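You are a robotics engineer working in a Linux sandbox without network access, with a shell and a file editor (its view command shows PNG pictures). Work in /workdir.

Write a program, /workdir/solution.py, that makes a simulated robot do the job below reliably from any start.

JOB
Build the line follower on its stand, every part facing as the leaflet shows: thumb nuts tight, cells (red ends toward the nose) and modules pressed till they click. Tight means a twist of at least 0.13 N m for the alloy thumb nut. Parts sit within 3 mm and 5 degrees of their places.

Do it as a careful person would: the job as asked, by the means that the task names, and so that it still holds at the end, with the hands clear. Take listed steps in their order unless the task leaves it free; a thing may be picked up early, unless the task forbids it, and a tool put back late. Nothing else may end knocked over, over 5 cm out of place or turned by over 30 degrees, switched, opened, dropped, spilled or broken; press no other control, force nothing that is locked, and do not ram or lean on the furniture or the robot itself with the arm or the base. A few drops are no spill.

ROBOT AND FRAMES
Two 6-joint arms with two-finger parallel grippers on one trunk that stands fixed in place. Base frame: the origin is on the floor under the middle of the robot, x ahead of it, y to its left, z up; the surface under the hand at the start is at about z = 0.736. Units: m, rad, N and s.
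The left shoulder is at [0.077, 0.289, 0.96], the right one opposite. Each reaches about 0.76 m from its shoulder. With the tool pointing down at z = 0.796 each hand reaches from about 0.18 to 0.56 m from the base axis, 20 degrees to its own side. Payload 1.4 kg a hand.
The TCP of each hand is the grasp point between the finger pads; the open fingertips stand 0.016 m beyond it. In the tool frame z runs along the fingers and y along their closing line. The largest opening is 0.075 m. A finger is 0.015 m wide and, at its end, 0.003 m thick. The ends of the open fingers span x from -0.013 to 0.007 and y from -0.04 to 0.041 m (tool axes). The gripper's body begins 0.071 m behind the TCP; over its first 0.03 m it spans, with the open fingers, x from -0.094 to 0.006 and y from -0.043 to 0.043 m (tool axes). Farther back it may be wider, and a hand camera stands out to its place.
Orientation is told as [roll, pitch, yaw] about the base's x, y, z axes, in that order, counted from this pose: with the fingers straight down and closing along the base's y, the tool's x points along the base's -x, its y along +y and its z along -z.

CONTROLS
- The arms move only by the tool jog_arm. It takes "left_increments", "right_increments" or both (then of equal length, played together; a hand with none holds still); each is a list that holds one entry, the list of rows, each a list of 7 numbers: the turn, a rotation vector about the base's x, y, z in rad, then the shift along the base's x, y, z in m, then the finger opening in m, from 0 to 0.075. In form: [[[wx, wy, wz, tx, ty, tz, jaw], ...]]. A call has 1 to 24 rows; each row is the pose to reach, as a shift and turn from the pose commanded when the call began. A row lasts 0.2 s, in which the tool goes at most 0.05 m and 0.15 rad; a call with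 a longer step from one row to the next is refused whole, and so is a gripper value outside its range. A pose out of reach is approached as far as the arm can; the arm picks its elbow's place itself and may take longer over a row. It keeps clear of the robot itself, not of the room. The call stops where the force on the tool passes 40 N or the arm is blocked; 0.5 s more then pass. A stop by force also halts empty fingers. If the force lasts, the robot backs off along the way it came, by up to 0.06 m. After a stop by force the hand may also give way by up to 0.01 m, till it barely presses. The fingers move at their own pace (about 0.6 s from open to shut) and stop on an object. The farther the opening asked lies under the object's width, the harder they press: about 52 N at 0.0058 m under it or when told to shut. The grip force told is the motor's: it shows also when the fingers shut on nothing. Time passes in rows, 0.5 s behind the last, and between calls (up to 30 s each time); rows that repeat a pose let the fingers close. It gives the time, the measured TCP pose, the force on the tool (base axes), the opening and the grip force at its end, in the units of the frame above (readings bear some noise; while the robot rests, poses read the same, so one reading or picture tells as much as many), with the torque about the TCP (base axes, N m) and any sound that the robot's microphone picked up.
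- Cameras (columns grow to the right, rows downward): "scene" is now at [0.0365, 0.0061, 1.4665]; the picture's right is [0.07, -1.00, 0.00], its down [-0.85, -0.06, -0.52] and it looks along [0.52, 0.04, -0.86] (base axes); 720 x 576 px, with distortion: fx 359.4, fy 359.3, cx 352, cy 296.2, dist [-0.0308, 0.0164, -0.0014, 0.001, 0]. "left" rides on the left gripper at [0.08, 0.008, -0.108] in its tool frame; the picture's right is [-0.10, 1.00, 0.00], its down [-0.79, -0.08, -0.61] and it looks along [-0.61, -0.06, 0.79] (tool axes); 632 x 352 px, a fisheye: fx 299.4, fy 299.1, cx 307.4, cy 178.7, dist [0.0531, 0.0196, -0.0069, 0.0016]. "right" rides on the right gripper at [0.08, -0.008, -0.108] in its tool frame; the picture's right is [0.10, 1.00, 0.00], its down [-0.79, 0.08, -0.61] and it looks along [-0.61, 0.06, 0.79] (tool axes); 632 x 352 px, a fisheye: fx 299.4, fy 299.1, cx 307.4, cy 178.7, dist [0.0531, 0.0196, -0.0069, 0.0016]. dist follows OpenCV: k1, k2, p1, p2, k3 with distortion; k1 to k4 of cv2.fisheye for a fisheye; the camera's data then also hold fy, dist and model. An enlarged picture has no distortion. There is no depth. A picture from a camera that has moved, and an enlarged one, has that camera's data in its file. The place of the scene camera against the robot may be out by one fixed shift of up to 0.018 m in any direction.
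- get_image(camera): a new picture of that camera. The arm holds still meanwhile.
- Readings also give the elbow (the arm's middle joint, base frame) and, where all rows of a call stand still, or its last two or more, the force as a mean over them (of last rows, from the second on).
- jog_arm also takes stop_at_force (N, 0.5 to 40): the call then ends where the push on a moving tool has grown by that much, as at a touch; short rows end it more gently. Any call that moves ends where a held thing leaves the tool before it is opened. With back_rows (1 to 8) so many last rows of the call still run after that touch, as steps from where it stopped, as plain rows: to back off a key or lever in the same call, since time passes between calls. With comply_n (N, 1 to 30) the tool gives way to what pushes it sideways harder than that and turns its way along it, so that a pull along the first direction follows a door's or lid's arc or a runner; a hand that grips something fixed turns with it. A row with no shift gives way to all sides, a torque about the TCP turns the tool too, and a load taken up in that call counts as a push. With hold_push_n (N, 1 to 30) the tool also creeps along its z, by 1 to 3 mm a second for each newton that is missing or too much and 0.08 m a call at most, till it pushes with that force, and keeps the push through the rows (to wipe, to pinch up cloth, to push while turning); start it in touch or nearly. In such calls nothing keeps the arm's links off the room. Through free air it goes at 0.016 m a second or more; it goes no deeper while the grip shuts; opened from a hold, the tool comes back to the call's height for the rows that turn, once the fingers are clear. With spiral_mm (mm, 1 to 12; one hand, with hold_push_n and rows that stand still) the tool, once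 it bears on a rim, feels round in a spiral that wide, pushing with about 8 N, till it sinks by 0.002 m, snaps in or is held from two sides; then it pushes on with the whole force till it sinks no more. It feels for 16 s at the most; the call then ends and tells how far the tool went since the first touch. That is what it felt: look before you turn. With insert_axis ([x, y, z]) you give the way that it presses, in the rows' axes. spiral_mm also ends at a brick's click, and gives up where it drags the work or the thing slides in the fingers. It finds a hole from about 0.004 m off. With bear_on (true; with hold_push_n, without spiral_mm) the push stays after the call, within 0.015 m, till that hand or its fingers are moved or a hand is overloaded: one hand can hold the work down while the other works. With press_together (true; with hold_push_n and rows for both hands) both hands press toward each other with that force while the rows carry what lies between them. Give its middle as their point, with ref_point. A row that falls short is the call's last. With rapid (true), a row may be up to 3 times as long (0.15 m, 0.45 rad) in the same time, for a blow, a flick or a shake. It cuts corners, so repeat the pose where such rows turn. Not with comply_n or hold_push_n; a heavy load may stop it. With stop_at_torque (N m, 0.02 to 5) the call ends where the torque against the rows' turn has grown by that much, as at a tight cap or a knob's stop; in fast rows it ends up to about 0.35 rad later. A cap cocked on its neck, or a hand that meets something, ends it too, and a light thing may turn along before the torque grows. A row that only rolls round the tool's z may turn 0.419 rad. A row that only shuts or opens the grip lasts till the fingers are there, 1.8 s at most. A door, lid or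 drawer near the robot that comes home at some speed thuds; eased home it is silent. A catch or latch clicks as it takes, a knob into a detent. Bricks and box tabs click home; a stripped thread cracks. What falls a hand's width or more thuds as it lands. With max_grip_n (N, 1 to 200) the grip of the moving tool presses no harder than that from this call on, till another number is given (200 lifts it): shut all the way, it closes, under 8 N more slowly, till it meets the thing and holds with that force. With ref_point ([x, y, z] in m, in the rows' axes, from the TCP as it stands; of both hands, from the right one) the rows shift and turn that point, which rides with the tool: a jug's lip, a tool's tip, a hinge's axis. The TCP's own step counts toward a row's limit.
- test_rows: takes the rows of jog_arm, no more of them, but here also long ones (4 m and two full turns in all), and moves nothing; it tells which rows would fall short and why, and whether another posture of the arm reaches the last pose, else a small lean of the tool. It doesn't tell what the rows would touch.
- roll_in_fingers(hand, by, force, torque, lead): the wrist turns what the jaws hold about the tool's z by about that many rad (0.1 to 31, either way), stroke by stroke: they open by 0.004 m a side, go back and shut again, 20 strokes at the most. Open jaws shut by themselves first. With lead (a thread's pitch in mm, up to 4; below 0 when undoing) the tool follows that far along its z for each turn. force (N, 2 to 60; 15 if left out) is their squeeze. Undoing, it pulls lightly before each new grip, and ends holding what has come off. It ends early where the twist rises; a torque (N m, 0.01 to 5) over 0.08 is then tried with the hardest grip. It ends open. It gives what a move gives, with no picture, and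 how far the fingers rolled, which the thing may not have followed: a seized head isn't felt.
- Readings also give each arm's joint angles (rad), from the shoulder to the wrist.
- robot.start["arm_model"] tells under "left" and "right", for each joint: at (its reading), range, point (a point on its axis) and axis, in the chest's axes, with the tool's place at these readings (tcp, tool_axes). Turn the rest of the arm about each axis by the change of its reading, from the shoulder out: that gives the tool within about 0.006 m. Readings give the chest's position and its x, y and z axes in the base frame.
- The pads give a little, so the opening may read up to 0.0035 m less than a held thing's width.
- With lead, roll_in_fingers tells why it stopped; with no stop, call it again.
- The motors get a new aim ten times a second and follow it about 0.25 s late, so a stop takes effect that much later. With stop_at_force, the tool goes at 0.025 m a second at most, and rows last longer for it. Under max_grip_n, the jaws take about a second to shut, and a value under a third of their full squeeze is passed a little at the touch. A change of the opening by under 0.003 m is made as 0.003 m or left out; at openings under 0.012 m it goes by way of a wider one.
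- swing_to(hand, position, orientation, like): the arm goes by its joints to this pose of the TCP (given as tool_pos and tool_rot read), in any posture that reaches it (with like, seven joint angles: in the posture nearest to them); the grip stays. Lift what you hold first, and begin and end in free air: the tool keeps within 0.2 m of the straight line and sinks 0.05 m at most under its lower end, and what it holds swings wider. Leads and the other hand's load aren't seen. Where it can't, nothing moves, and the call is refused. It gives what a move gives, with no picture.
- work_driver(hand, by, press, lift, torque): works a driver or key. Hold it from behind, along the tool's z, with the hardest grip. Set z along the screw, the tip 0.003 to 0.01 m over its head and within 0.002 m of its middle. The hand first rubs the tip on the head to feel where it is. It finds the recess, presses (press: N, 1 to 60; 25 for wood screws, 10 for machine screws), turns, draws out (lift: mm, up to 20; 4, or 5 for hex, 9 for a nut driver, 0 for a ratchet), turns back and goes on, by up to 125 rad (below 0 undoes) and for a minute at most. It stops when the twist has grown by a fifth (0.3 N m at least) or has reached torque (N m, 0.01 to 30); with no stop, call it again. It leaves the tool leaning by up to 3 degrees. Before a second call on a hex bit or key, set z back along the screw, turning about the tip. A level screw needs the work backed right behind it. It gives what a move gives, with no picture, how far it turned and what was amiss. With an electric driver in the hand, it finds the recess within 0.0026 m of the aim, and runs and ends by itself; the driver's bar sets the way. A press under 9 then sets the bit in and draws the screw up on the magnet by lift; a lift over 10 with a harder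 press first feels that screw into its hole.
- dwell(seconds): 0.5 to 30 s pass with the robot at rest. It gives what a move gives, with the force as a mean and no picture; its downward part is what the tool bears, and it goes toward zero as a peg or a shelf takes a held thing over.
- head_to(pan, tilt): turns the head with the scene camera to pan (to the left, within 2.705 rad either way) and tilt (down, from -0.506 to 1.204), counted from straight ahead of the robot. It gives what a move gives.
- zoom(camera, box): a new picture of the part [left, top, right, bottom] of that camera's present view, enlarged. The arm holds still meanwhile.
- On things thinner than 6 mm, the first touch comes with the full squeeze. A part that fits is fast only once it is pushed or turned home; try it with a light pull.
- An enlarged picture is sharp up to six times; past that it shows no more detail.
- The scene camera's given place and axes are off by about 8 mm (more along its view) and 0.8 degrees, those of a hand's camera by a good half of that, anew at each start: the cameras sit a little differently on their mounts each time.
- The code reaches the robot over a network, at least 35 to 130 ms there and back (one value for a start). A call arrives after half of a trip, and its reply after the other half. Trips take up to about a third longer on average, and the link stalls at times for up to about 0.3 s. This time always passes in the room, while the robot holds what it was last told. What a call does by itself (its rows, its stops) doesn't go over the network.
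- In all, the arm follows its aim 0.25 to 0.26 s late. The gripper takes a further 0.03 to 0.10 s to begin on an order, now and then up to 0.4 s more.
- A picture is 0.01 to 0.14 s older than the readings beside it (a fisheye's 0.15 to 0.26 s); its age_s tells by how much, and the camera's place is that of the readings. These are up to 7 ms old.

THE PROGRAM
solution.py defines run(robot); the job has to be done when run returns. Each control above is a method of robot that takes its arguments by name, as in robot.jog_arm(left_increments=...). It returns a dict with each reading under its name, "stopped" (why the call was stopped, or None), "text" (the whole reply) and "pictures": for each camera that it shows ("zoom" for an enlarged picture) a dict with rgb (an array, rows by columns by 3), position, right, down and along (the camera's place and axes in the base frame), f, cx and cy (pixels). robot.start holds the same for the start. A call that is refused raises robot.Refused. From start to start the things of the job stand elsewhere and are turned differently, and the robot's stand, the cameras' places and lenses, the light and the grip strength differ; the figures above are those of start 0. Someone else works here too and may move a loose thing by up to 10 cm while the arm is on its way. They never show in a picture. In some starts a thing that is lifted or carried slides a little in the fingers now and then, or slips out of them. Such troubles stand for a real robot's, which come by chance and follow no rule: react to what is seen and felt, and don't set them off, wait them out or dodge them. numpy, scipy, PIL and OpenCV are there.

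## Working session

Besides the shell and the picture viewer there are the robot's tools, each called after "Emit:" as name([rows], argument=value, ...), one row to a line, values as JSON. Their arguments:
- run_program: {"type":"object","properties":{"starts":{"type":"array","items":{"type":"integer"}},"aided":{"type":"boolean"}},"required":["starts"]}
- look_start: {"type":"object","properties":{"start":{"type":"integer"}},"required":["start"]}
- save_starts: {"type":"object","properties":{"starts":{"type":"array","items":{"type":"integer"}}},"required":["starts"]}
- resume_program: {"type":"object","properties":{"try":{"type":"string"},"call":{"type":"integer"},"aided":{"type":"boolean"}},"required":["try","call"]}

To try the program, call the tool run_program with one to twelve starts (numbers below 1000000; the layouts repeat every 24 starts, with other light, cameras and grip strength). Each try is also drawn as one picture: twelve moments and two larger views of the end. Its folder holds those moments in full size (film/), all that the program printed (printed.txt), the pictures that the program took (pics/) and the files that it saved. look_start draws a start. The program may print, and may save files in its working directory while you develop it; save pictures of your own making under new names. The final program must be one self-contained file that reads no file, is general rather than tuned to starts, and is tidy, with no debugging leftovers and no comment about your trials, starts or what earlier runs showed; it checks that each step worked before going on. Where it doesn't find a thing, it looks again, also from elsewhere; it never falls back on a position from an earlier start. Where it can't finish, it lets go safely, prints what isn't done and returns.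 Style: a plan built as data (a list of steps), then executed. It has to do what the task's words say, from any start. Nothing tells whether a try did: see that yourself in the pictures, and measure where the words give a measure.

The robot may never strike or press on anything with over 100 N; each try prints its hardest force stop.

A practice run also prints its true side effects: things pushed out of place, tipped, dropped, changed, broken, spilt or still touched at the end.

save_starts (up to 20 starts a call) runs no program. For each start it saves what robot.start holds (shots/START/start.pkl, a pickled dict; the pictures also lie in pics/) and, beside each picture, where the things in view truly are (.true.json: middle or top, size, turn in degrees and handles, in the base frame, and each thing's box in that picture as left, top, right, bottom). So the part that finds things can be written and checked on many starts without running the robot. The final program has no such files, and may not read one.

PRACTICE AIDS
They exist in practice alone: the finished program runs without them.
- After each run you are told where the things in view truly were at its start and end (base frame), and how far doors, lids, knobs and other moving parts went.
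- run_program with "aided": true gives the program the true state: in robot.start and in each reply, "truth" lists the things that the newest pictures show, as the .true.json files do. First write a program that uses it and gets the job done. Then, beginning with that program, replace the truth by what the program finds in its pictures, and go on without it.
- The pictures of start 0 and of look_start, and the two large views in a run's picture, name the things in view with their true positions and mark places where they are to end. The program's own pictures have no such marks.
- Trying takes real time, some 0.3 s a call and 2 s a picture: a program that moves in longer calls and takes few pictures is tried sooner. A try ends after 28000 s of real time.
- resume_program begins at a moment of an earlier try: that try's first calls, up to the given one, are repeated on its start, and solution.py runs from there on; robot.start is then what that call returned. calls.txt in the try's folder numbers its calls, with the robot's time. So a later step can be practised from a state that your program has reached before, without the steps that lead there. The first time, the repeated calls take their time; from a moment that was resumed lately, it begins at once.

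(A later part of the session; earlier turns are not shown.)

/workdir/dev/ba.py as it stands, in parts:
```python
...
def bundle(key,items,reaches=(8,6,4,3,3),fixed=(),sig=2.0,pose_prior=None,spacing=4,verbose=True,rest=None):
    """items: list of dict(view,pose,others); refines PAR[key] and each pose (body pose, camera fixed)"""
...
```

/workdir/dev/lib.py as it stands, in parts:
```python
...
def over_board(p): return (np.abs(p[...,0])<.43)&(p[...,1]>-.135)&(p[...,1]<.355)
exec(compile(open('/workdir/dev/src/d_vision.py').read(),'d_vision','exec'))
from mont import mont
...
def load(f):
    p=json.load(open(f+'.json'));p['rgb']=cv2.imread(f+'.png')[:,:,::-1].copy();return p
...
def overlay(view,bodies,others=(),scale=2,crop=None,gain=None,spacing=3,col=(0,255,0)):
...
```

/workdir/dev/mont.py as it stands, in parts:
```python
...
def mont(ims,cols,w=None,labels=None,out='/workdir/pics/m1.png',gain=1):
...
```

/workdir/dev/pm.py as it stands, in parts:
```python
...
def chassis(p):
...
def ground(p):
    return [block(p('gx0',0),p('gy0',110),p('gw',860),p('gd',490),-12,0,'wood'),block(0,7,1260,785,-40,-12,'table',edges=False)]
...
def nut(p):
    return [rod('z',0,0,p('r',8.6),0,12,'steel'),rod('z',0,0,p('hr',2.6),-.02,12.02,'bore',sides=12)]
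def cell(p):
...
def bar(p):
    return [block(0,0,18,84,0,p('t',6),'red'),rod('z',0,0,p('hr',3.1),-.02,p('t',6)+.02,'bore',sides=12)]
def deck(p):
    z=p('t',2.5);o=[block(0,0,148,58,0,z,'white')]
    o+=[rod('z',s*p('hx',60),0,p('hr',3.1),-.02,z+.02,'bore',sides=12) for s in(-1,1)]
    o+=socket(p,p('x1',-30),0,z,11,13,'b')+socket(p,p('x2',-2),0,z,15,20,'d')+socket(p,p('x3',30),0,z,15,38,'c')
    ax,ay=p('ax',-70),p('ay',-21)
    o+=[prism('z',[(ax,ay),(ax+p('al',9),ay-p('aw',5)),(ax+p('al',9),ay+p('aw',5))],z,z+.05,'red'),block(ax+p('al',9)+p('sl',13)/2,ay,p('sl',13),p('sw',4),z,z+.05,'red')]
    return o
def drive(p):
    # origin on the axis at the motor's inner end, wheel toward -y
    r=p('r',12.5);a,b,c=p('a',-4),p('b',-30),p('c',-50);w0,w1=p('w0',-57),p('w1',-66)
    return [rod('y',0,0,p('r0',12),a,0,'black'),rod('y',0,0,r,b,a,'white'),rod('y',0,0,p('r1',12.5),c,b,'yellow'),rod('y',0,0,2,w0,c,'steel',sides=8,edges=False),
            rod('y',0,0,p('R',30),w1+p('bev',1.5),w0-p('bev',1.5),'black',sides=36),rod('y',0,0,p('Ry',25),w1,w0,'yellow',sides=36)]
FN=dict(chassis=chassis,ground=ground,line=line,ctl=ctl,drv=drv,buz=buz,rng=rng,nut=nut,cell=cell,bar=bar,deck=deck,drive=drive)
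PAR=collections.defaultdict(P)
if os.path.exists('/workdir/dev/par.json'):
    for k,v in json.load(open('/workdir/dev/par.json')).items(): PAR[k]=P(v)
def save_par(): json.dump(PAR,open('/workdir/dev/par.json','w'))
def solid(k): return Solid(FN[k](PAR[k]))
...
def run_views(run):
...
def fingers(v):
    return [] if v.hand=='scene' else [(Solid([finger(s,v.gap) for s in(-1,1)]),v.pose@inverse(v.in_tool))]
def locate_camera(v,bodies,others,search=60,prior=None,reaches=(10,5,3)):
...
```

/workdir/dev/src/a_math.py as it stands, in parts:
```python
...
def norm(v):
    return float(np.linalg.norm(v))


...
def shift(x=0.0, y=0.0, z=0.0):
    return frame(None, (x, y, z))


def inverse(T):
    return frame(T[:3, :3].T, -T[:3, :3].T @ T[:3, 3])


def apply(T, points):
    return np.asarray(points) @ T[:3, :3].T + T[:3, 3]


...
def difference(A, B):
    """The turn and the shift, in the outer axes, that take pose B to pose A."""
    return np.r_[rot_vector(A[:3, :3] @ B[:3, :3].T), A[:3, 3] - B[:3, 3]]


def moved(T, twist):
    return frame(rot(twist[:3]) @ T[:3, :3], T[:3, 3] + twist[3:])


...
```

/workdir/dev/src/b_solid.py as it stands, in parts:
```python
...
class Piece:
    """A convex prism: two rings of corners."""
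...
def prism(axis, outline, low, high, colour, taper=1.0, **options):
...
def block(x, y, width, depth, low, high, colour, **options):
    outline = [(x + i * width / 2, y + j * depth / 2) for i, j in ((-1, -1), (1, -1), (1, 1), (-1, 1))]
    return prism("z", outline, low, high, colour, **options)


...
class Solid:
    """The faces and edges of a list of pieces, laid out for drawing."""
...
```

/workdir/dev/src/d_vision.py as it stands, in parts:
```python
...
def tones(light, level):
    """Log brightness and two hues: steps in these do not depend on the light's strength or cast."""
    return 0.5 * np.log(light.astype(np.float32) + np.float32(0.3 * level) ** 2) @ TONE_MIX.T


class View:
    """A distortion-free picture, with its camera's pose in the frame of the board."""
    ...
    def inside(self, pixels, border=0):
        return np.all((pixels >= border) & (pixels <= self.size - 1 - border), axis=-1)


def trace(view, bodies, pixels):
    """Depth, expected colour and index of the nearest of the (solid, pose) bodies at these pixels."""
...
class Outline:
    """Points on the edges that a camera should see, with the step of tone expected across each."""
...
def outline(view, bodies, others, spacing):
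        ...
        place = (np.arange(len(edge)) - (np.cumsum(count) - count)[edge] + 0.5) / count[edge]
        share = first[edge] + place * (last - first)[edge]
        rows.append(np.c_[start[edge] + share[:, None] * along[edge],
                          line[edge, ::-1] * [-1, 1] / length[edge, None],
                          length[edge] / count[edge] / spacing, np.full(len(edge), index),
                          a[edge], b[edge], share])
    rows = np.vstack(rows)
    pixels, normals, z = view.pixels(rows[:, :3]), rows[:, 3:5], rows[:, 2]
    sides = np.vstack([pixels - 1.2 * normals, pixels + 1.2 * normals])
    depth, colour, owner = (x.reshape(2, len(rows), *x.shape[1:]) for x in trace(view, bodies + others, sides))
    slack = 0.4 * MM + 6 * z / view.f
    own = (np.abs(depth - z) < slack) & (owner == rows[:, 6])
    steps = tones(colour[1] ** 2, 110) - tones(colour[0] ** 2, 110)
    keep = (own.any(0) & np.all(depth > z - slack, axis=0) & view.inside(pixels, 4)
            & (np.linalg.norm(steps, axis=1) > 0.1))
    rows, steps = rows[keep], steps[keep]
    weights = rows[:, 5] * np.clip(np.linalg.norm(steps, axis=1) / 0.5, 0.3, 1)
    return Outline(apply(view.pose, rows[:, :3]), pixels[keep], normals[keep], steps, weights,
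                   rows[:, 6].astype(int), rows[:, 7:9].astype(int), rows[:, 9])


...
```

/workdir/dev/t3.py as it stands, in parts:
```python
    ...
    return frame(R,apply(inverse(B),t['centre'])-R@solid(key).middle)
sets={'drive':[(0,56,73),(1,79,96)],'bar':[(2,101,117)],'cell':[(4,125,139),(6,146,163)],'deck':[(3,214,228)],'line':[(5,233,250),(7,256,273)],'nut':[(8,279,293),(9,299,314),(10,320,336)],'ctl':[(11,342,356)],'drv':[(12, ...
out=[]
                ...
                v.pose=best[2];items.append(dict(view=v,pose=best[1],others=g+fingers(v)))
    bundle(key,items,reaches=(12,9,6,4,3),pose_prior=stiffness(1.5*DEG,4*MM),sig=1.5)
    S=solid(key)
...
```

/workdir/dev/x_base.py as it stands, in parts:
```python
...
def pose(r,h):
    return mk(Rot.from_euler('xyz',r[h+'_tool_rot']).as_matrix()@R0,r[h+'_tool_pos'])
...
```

View /workdir/pics/m1.png

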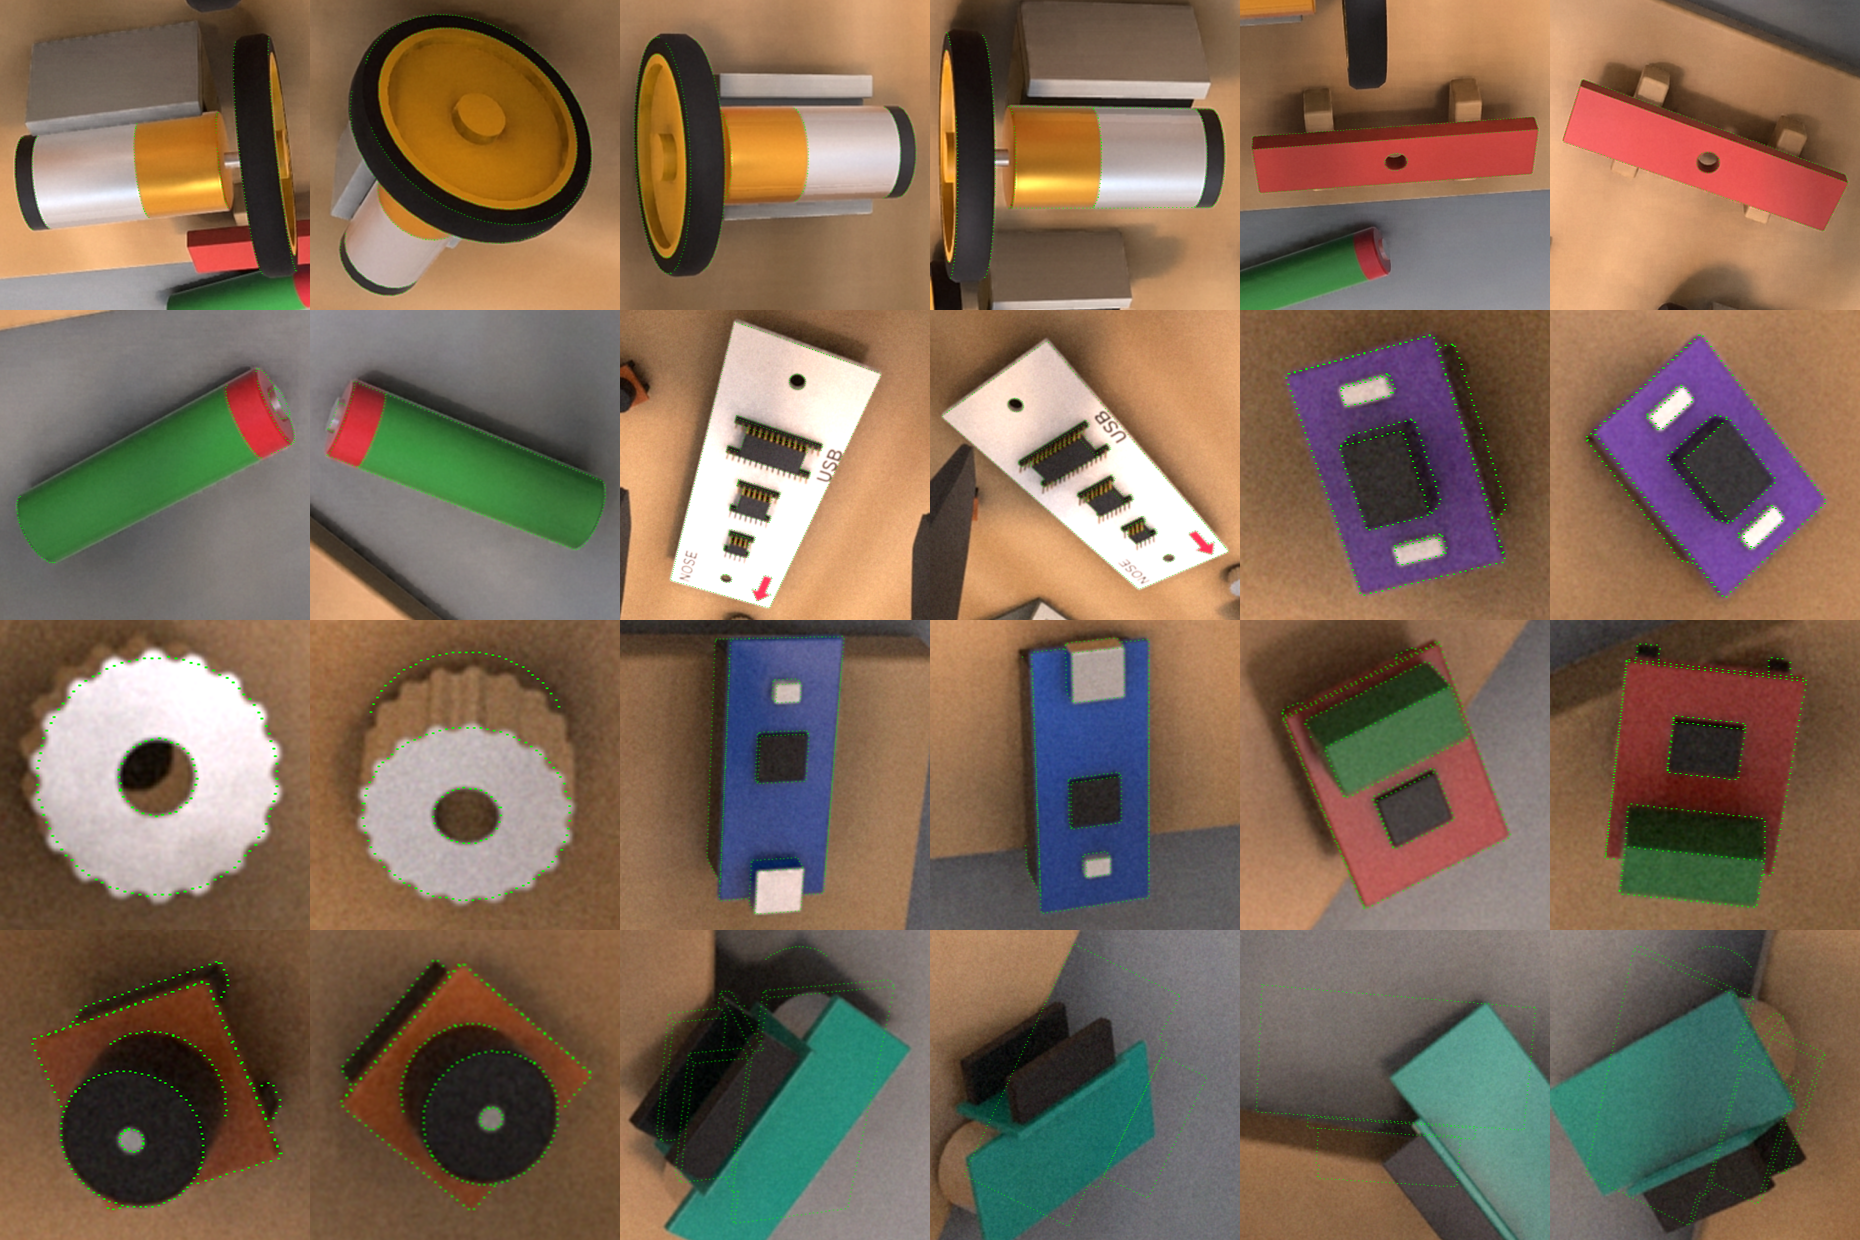

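```bash
cd /workdir/dev; python3 - <<'E'
s=open('src/d_vision.py').read()
a=s.index("    sides = np.vstack([pixels - 1.2");b=s.index("    return Outline(")
s=s[:a]+'''    probes = np.vstack([pixels + offset * normals for offset in (-1.0, 1.0, -3.5, 3.5)])
    depth, colour, owner = (x.reshape(4, len(rows), *x.shape[1:]) for x in trace(view, bodies + others, probes))
    slack = 0.4 * MM + 6 * z / view.f
    own = (np.abs(depth[:2] - z) < slack) & (owner[:2] == rows[:, 6])
    tone = tones(colour ** 2, 110)
    steps = tone[1] - tone[0]
    size = np.linalg.norm(steps, axis=1)
    rival = np.maximum(*(np.sum(beside * steps, axis=1) for beside in (tone[0] - tone[2], tone[3] - tone[1])))
    keep = (own.any(0) & np.all(depth[:2] > z - slack, axis=0) & view.inside(pixels, 4)
            & (size > 0.1) & (rival < 0.8 * size ** 2))
    weights = (rows[:, 5] * np.clip(size / 0.5, 0.3, 1))[keep]
    rows, steps = rows[keep], steps[keep]
'''+s[b:]
open('src/d_vision.py','w').write(s)
s=open('pm.py').read()
s=s.replace("FN=dict(","""def leaflet(p):
    a=p('lean',35)*DEG;y,z,H=p('ly',150),p('lz',0),p('lH',310);u=np.array([np.sin(a),np.cos(a)]);n=np.array([np.cos(a),-np.sin(a)])*2;o=np.array([y,z])
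    return prism('x',[o,o+n,o+n+u*H,o+u*H],p('lx0',-210),p('lx1',210),'white')
def room(p):
    o=ground(p)+[leaflet(p)]
    for x in(p('d1',-317),p('d2',-217)):
        o+=[block(x+s*p('dx',16),p('dy',26),p('dw',6),p('dl',40),0,p('dh',29),'cream') for s in(-1,1)]+[block(x,p('dy',26),2*p('dx',16),p('dl',40),0,20,'cream')]
        o+=[block(x+s*p('px',20),p('py',-68)+k*p('pg',11),p('pw',6),p('pl',3),0,p('ph',6),'cream') for s in(-1,1) for k in(-1,1)]
    o+=[block(p('bx',-394),p('by',-18.6)+s*p('bg',22),p('bw',32),p('bl',8),0,12,'wood') for s in(-1,1)]
    o.append(block(p('tx',0),p('ty',-120),p('tw',118),p('tl',16),0,.3,'white'))
    return o
def placed(pieces,T): return [Piece(apply(T,q.corners),q.colour,q.round,q.edges) for q in pieces]
def kit(p):
    o=room(p)+chassis(PAR['chassis'])+placed(deck(PAR['deck']),shift(p('kx',271.2)*MM,p('ky',64)*MM,p('kz',12)*MM))+placed(bar(PAR['bar']),shift(p('bx',-394)*MM,p('by',-18.6)*MM,.012))
    for x in(p('d1',-317),p('d2',-217)): o+=placed(drive(PAR['drive']),shift(x*MM,p('my',51.6)*MM,p('mz',33)*MM))
    return o
def pinhole(p,f=260,size=(900,480)):
    if 'dist' not in p: return p
    K=np.array([[p['f'],0,p['cx']-.5],[0,p['fy'],p['cy']-.5],[0,0,1]])
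    if p['model']=='fisheye':
        N=np.array([[f,0,size[0]/2-.5],[0,f,size[1]/2-.5],[0,0,1]]);m=cv2.fisheye.initUndistortRectifyMap(K,np.array(p['dist']),np.eye(3),N,size,cv2.CV_32FC1)
    else:
        N=K.copy();N[1,1]=K[0,0];size=p['rgb'].shape[1::-1];m=cv2.initUndistortRectifyMap(K,np.array(p['dist']),np.eye(3),N,size,cv2.CV_32FC1)
    q={k:p[k] for k in('position','right','down','along')};q.update(f=N[0,0],cx=N[0,2]+.5,cy=N[1,2]+.5,rgb=cv2.remap(p['rgb'],*m,cv2.INTER_CUBIC,borderMode=cv2.BORDER_REPLICATE));return q
FN=dict(kit=kit,room=room,""")
s=s.replace("""    return [rod('y',0,0,p('r0',12),a,0,'black')""","""    return [rod('y',0,0,p('r0',12),a,0,'black')""")
s=s.replace("""rod('y',0,0,p('R',30),w1+p('bev',1.5),w0-p('bev',1.5),'black',sides=36),""","""rod('y',0,0,p('R',30),(w0+w1)/2,w0,'black',sides=36,taper=p('R2',28.6)/p('R',30)),rod('y',0,0,p('R',30),(w0+w1)/2,w1,'black',sides=36,taper=p('R2',28.6)/p('R',30)),""").replace("rod('y',0,0,p('Ry',25),w1,w0,'yellow',sides=36)","rod('y',0,0,p('Ry',25),w1-.02,w0+.02,'yellow',sides=36)")
s=s.replace("rod('z',0,0,p('r',8.6),0,12,'steel')","rod('z',0,0,p('r',8.6),p('z0',2),12,'steel')")
open('pm.py','w').write(s)
import json
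P=json.load(open('par.json'))
for k in('line','ctl','drv','buz','rng'): P[k].update(t=1.6,sh=8.5)
P['deck'].update(t=3,sk_bh=6);P['drive'].update(R=30);P['drive'].pop('bev');P['rng']={}
json.dump(P,open('par.json','w'))
s=open('t3.py').read()
s=s.replace("sig=1.5)","sig=1.5,fixed=('t',))").replace(",'rng':[(14,401,416)]","")
open('t3.py','w').write(s)
E
python3 t3.py
cat > t4.py <<'E'
from ba import *
import x_base as xb
L,B,V=run_views('006_start9');po=pickle.load(open('poses9b.pkl','rb'))
W={v.name:v for v in V};F=[]
for v in V:
    d=np.mean([difference(po[n],W[n].nominal) for n in po if W[n].hand==v.hand],0)
    f=glob.glob('../runs/006_start9/pics/%03d_%s.png'%(int(v.name)-1,v.hand))[0][:-4]
    w=View(pinhole(load(f)),moved(v.nominal,d))
    for k in('name','hand','reading','nominal','in_tool','gap'): setattr(w,k,getattr(v,k))
    F.append(w)
body=Solid([block(-44,0,100,86,-110,-71,'finger')])
def occl(v): return fingers(v)+[(body,v.pose@inverse(v.in_tool))]
K=[(solid('kit'),np.eye(4))];good=[]
for w in F:
    f=locate_camera(w,K,occl(w)[1:],30,reaches=(8,5,3));w.match=f.match
print([round(w.match,2) for w in F])
items=[dict(view=w,pose=np.eye(4),others=occl(w)) for w in F if w.match>.35]
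bundle('kit',items,reaches=(10,8,6,4,3),sig=8);save_par()
for it in items: it['view'].pose=inverse(it['pose'])@it['view'].pose
K=[(solid('kit'),np.eye(4))]
pickle.dump({w.name:(w.pose,w.match) for w in F},open('poses9w.pkl','wb'))
mont([overlay(w,K,occl(w),1) for w in F[2::14]],2)
E
python3 t4.py
```

```text
drive rms 0.17 px, match 0.71 r=12.29 a=-4.53 b=-30.44? c=-50.66? w0=-57.51? w1=-65.51? r0=12.29 r1=12.27 R=30.08? Ry=24.96 R2=28.94
bar rms 0.13 px, match 0.66 hr=3.40
cell rms 0.19 px, match 0.68 r=8.91 a=-23.99? b=-31.42? nr=3.15? c=-33.14?
deck rms 0.20 px, match 0.68 hx=60.05 hr=3.18 x1=-30.95 bgap=11.01? sk_w=2.48 blen=13.13? sk_h=2.52 bbw=8.69? bbl=9.23? sk_bh=5.56 x2=-2.00 dgap=15.21 dlen=20.10? dbw=12.58? dbl=14.00? x3=28.99 cgap=15.23 clen=38.00? cbw=13.52? cbl=26.65? ax=-71.19? ay=-20.83 al=9.21? aw=6.01? sl=13.09? sw=4.81
line rms 0.24 px, match 0.48 sh=8.74? gap=11.08? sw=2.55? sl=17.99? cw=7.06 cl=9.02 ch=4.13 wy=8.60 ww=4.97 wl=1.90 wh=1.17
nut rms 0.42 px, match 0.42 r=8.77 hr=2.84 z0=0.76?
ctl rms 0.26 px, match 0.52 L=45.01? sh=9.24? gap=15.23? sw=2.70? sl=39.01? cy=3.16 cw=8.75 cl=8.57 ch=0.34 wy=14.46 ww=3.92 wl=3.04 wh=1.61 uy=-19.48 uw=8.08 ul=8.01 uh=3.45
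drv rms 0.23 px, match 0.54 sh=8.22? gap=15.19? sw=2.63? sl=20.12? cy=-3.93 cw=8.14 cl=7.12 ch=1.10 wy=9.15 ww=16.12 wl=6.97 wh=7.84
buz rms 0.29 px, match 0.46 sh=8.34? gap=11.29? sw=2.39? sl=13.14? r=6.03 h=8.04? dr=0.97
[np.float64(0.56), np.float64(0.55), np.float64(0.59), np.float64(0.51), np.float64(0.55), np.float64(0.58), np.float64(0.61), np.float64(0.58), np.float64(0.55), np.float64(0.59), np.float64(0.51), np.float64(0.54), np.float64(0.54), np.float64(0.6), np.float64(0.49), np.float64(0.49), np.float64(0.45), np.float64(0.35), np.float64(0.46), np.float64(0.51), np.float64(0.65), np.float64(0.41), np.float64(0.48), np.float64(0.38), np.float64(0.5), np.float64(0.53), np.float64(0.36), np.float64(0.25), np.float64(0.49), np.float64(0.44), np.float64(0.62), np.float64(0.59), np.float64(0.52), np.float64(0.52), np.float64(0.63), np.float64(0.56), np.float64(0.64), np.float64(0.57), np.float64(0.63), np.float64(0.56), np.float64(0.55), np.float64(0.66), np.float64(0.55), np.float64(0.52), np.float64(0.54), np.float64(0.49), np.float64(0.51), np.float64(0.51), np.float64(0.33), np.float64(0.66), np.float64(0.64), np.float64(0.69), np.float64(0.52), np.float64(0.56), np.float64(0.58), np.float64(0.56), np.float64(0.51), np.float64(0.67), np.float64(0.47), np.float64(0.62), np.float64(0.47), np.float64(0.54), np.float64(0.51), np.float64(0.46), np.float64(0.43), np.float64(0.49), np.float64(0.73), np.float64(0.52), np.float64(0.5), np.float64(0.35), np.float64(0.46), np.float64(0.55), np.float64(0.5), np.float64(0.54), np.float64(0.63), np.float64(0.44), np.float64(0.54), np.float64(0.56), np.float64(0.51), np.float64(0.6)]
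kit rms 0.27 px, match 0.45 gx0=1.23 gy0=114.75 gw=858.97? gd=488.71? lean=29.80 ly=157.55 lz=5.33 lH=282.76? lx0=-209.18 lx1=211.08 d1=-317.07 d2=-217.14 dx=15.69? dy=24.78 dw=6.63? dl=43.10? dh=26.66 px=20.00 py=-70.03 pg=11.09 pw=8.83? pl=2.81 ph=6.24 bx=-393.91 by=-20.00 bg=22.02 bw=31.72? bl=7.55? tx=0.96 ty=-113.95 tw=119.94 tl=15.97 kx=271.23 ky=64.98 kz=11.92 my=50.39 mz=32.47
```

View /workdir/pics/m1.png

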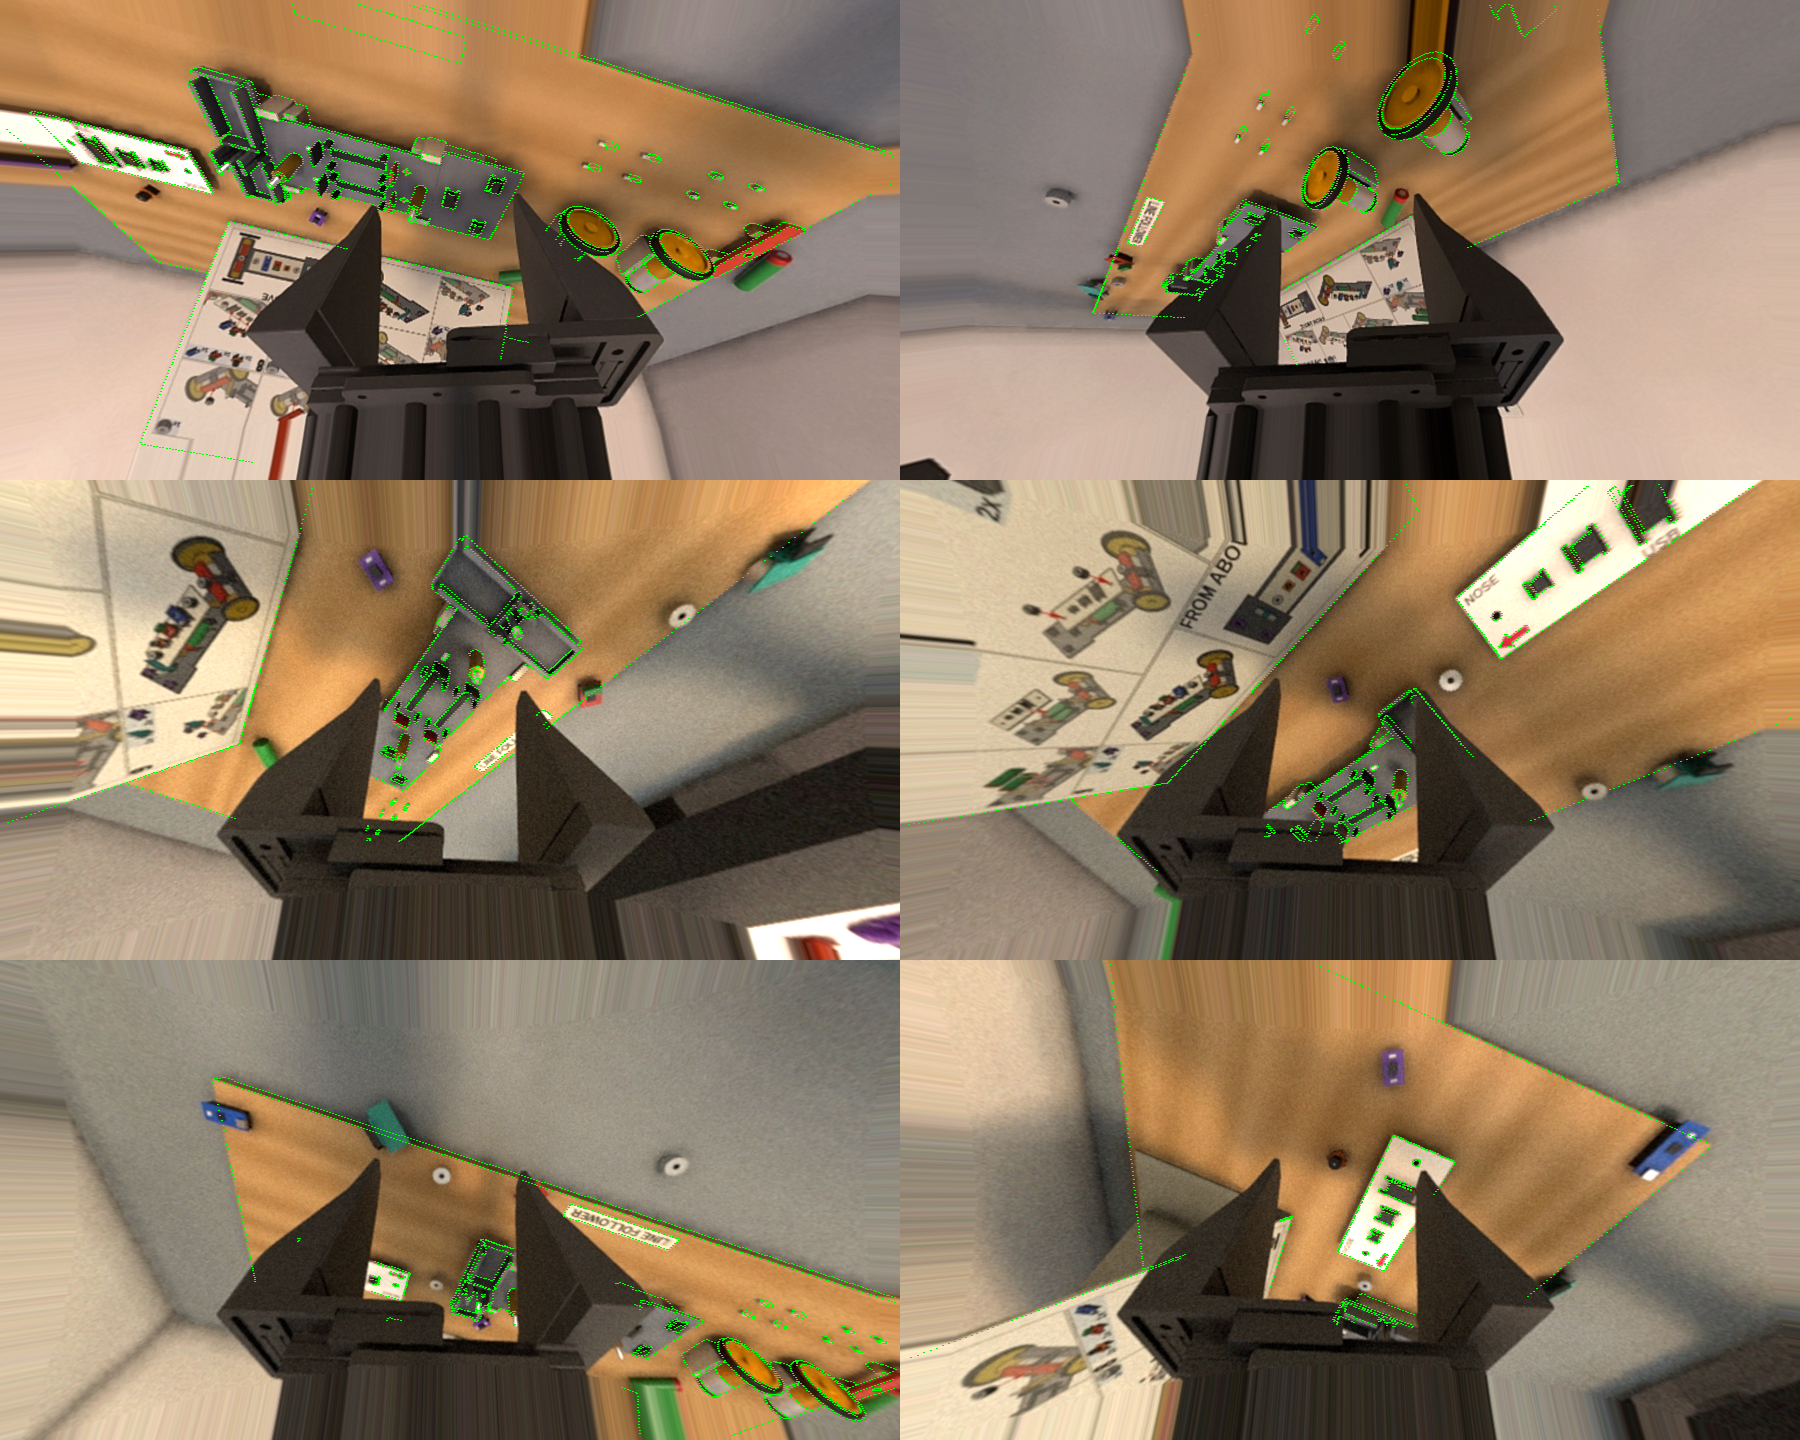

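```bash
cd /workdir; ls -la . dev dev/src runs; wc -l dev/*.py dev/src/*.py
```

```text
.:
total 40
drwxr-xr-x  7 agent agent 4096 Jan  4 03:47 .
drwxr-xr-x 22 root  root  4096 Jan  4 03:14 ..
drwxr-xr-x  3 agent agent 4096 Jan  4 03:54 dev
drwxr-xr-x  2 agent agent 4096 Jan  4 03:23 pics
drwxr-xr-x  9 agent agent 4096 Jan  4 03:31 runs
drwxr-xr-x 42 agent agent 4096 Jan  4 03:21 shots
-rw-r--r--  1 agent agent 6974 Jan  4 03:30 solution.py
drwxr-xr-x  3 agent agent 4096 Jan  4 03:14 start0

dev:
total 116
drwxr-xr-x 3 agent agent  4096 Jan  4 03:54 .
drwxr-xr-x 7 agent agent  4096 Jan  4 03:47 ..
-rw-r--r-- 1 agent agent  2379 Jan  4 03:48 ba.py
-rw-r--r-- 1 agent agent   940 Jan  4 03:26 kin0.py
-rw-r--r-- 1 agent agent  1626 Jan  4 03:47 lib.py
-rw-r--r-- 1 agent agent   821 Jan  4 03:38 mont.py
-rw-r--r-- 1 agent agent  1403 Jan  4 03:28 ortho0.py
-rw-r--r-- 1 agent agent  1190 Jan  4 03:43 ortho1.py
-rw-r--r-- 1 agent agent  5784 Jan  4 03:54 par.json
-rw-r--r-- 1 agent agent  9405 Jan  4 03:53 pm.py
-rw-r--r-- 1 agent agent  3442 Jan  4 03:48 poses9.pkl
-rw-r--r-- 1 agent agent  3442 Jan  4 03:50 poses9b.pkl
-rw-r--r-- 1 agent agent 15093 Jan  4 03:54 poses9w.pkl
drwxr-xr-x 2 agent agent  4096 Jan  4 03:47 src
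-rw-r--r-- 1 agent agent   511 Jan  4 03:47 t1.py
-rw-r--r-- 1 agent agent   741 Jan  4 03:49 t2.py
-rw-r--r-- 1 agent agent  1787 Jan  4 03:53 t3.py
-rw-r--r-- 1 agent agent  1108 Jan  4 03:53 t4.py
-rw-r--r-- 1 agent agent   326 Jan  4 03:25 truth.py
-rw-r--r-- 1 agent agent   957 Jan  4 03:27 x1.py
-rw-r--r-- 1 agent agent  2175 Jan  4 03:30 x2.py
-rw-r--r-- 1 agent agent  4799 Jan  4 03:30 x_base.py

dev/src:
total 32
drwxr-xr-x 2 agent agent  4096 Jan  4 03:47 .
drwxr-xr-x 3 agent agent  4096 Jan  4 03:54 ..
-rw-r--r-- 1 agent agent  2456 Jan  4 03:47 a_math.py
-rw-r--r-- 1 agent agent  3798 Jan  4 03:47 b_solid.py
-rw-r--r-- 1 agent agent 13794 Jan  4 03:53 d_vision.py

runs:
total 36
drwxr-xr-x 9 agent agent 4096 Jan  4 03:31 .
drwxr-xr-x 7 agent agent 4096 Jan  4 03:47 ..
drwxr-xr-x 3 agent agent 4096 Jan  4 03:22 003_start1
drwxr-xr-x 4 agent agent 4096 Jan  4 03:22 004_start1
drwxr-xr-x 4 agent agent 4096 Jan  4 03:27 005_start13
drwxr-xr-x 4 agent agent 4096 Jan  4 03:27 005_start15
drwxr-xr-x 4 agent agent 4096 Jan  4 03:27 005_start19
drwxr-xr-x 4 agent agent 4096 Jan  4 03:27 005_start8
drwxr-xr-x 4 agent agent 4096 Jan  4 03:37 006_start9
   36 dev/ba.py
   26 dev/kin0.py
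   24 dev/lib.py
   13 dev/mont.py
   26 dev/ortho0.py
   22 dev/ortho1.py
  130 dev/pm.py
    8 dev/t1.py
   15 dev/t2.py
   33 dev/t3.py
   22 dev/t4.py
    7 dev/truth.py
   20 dev/x1.py
   38 dev/x2.py
   87 dev/x_base.py
  107 dev/src/a_math.py
   80 dev/src/b_solid.py
  265 dev/src/d_vision.py
  959 total
```

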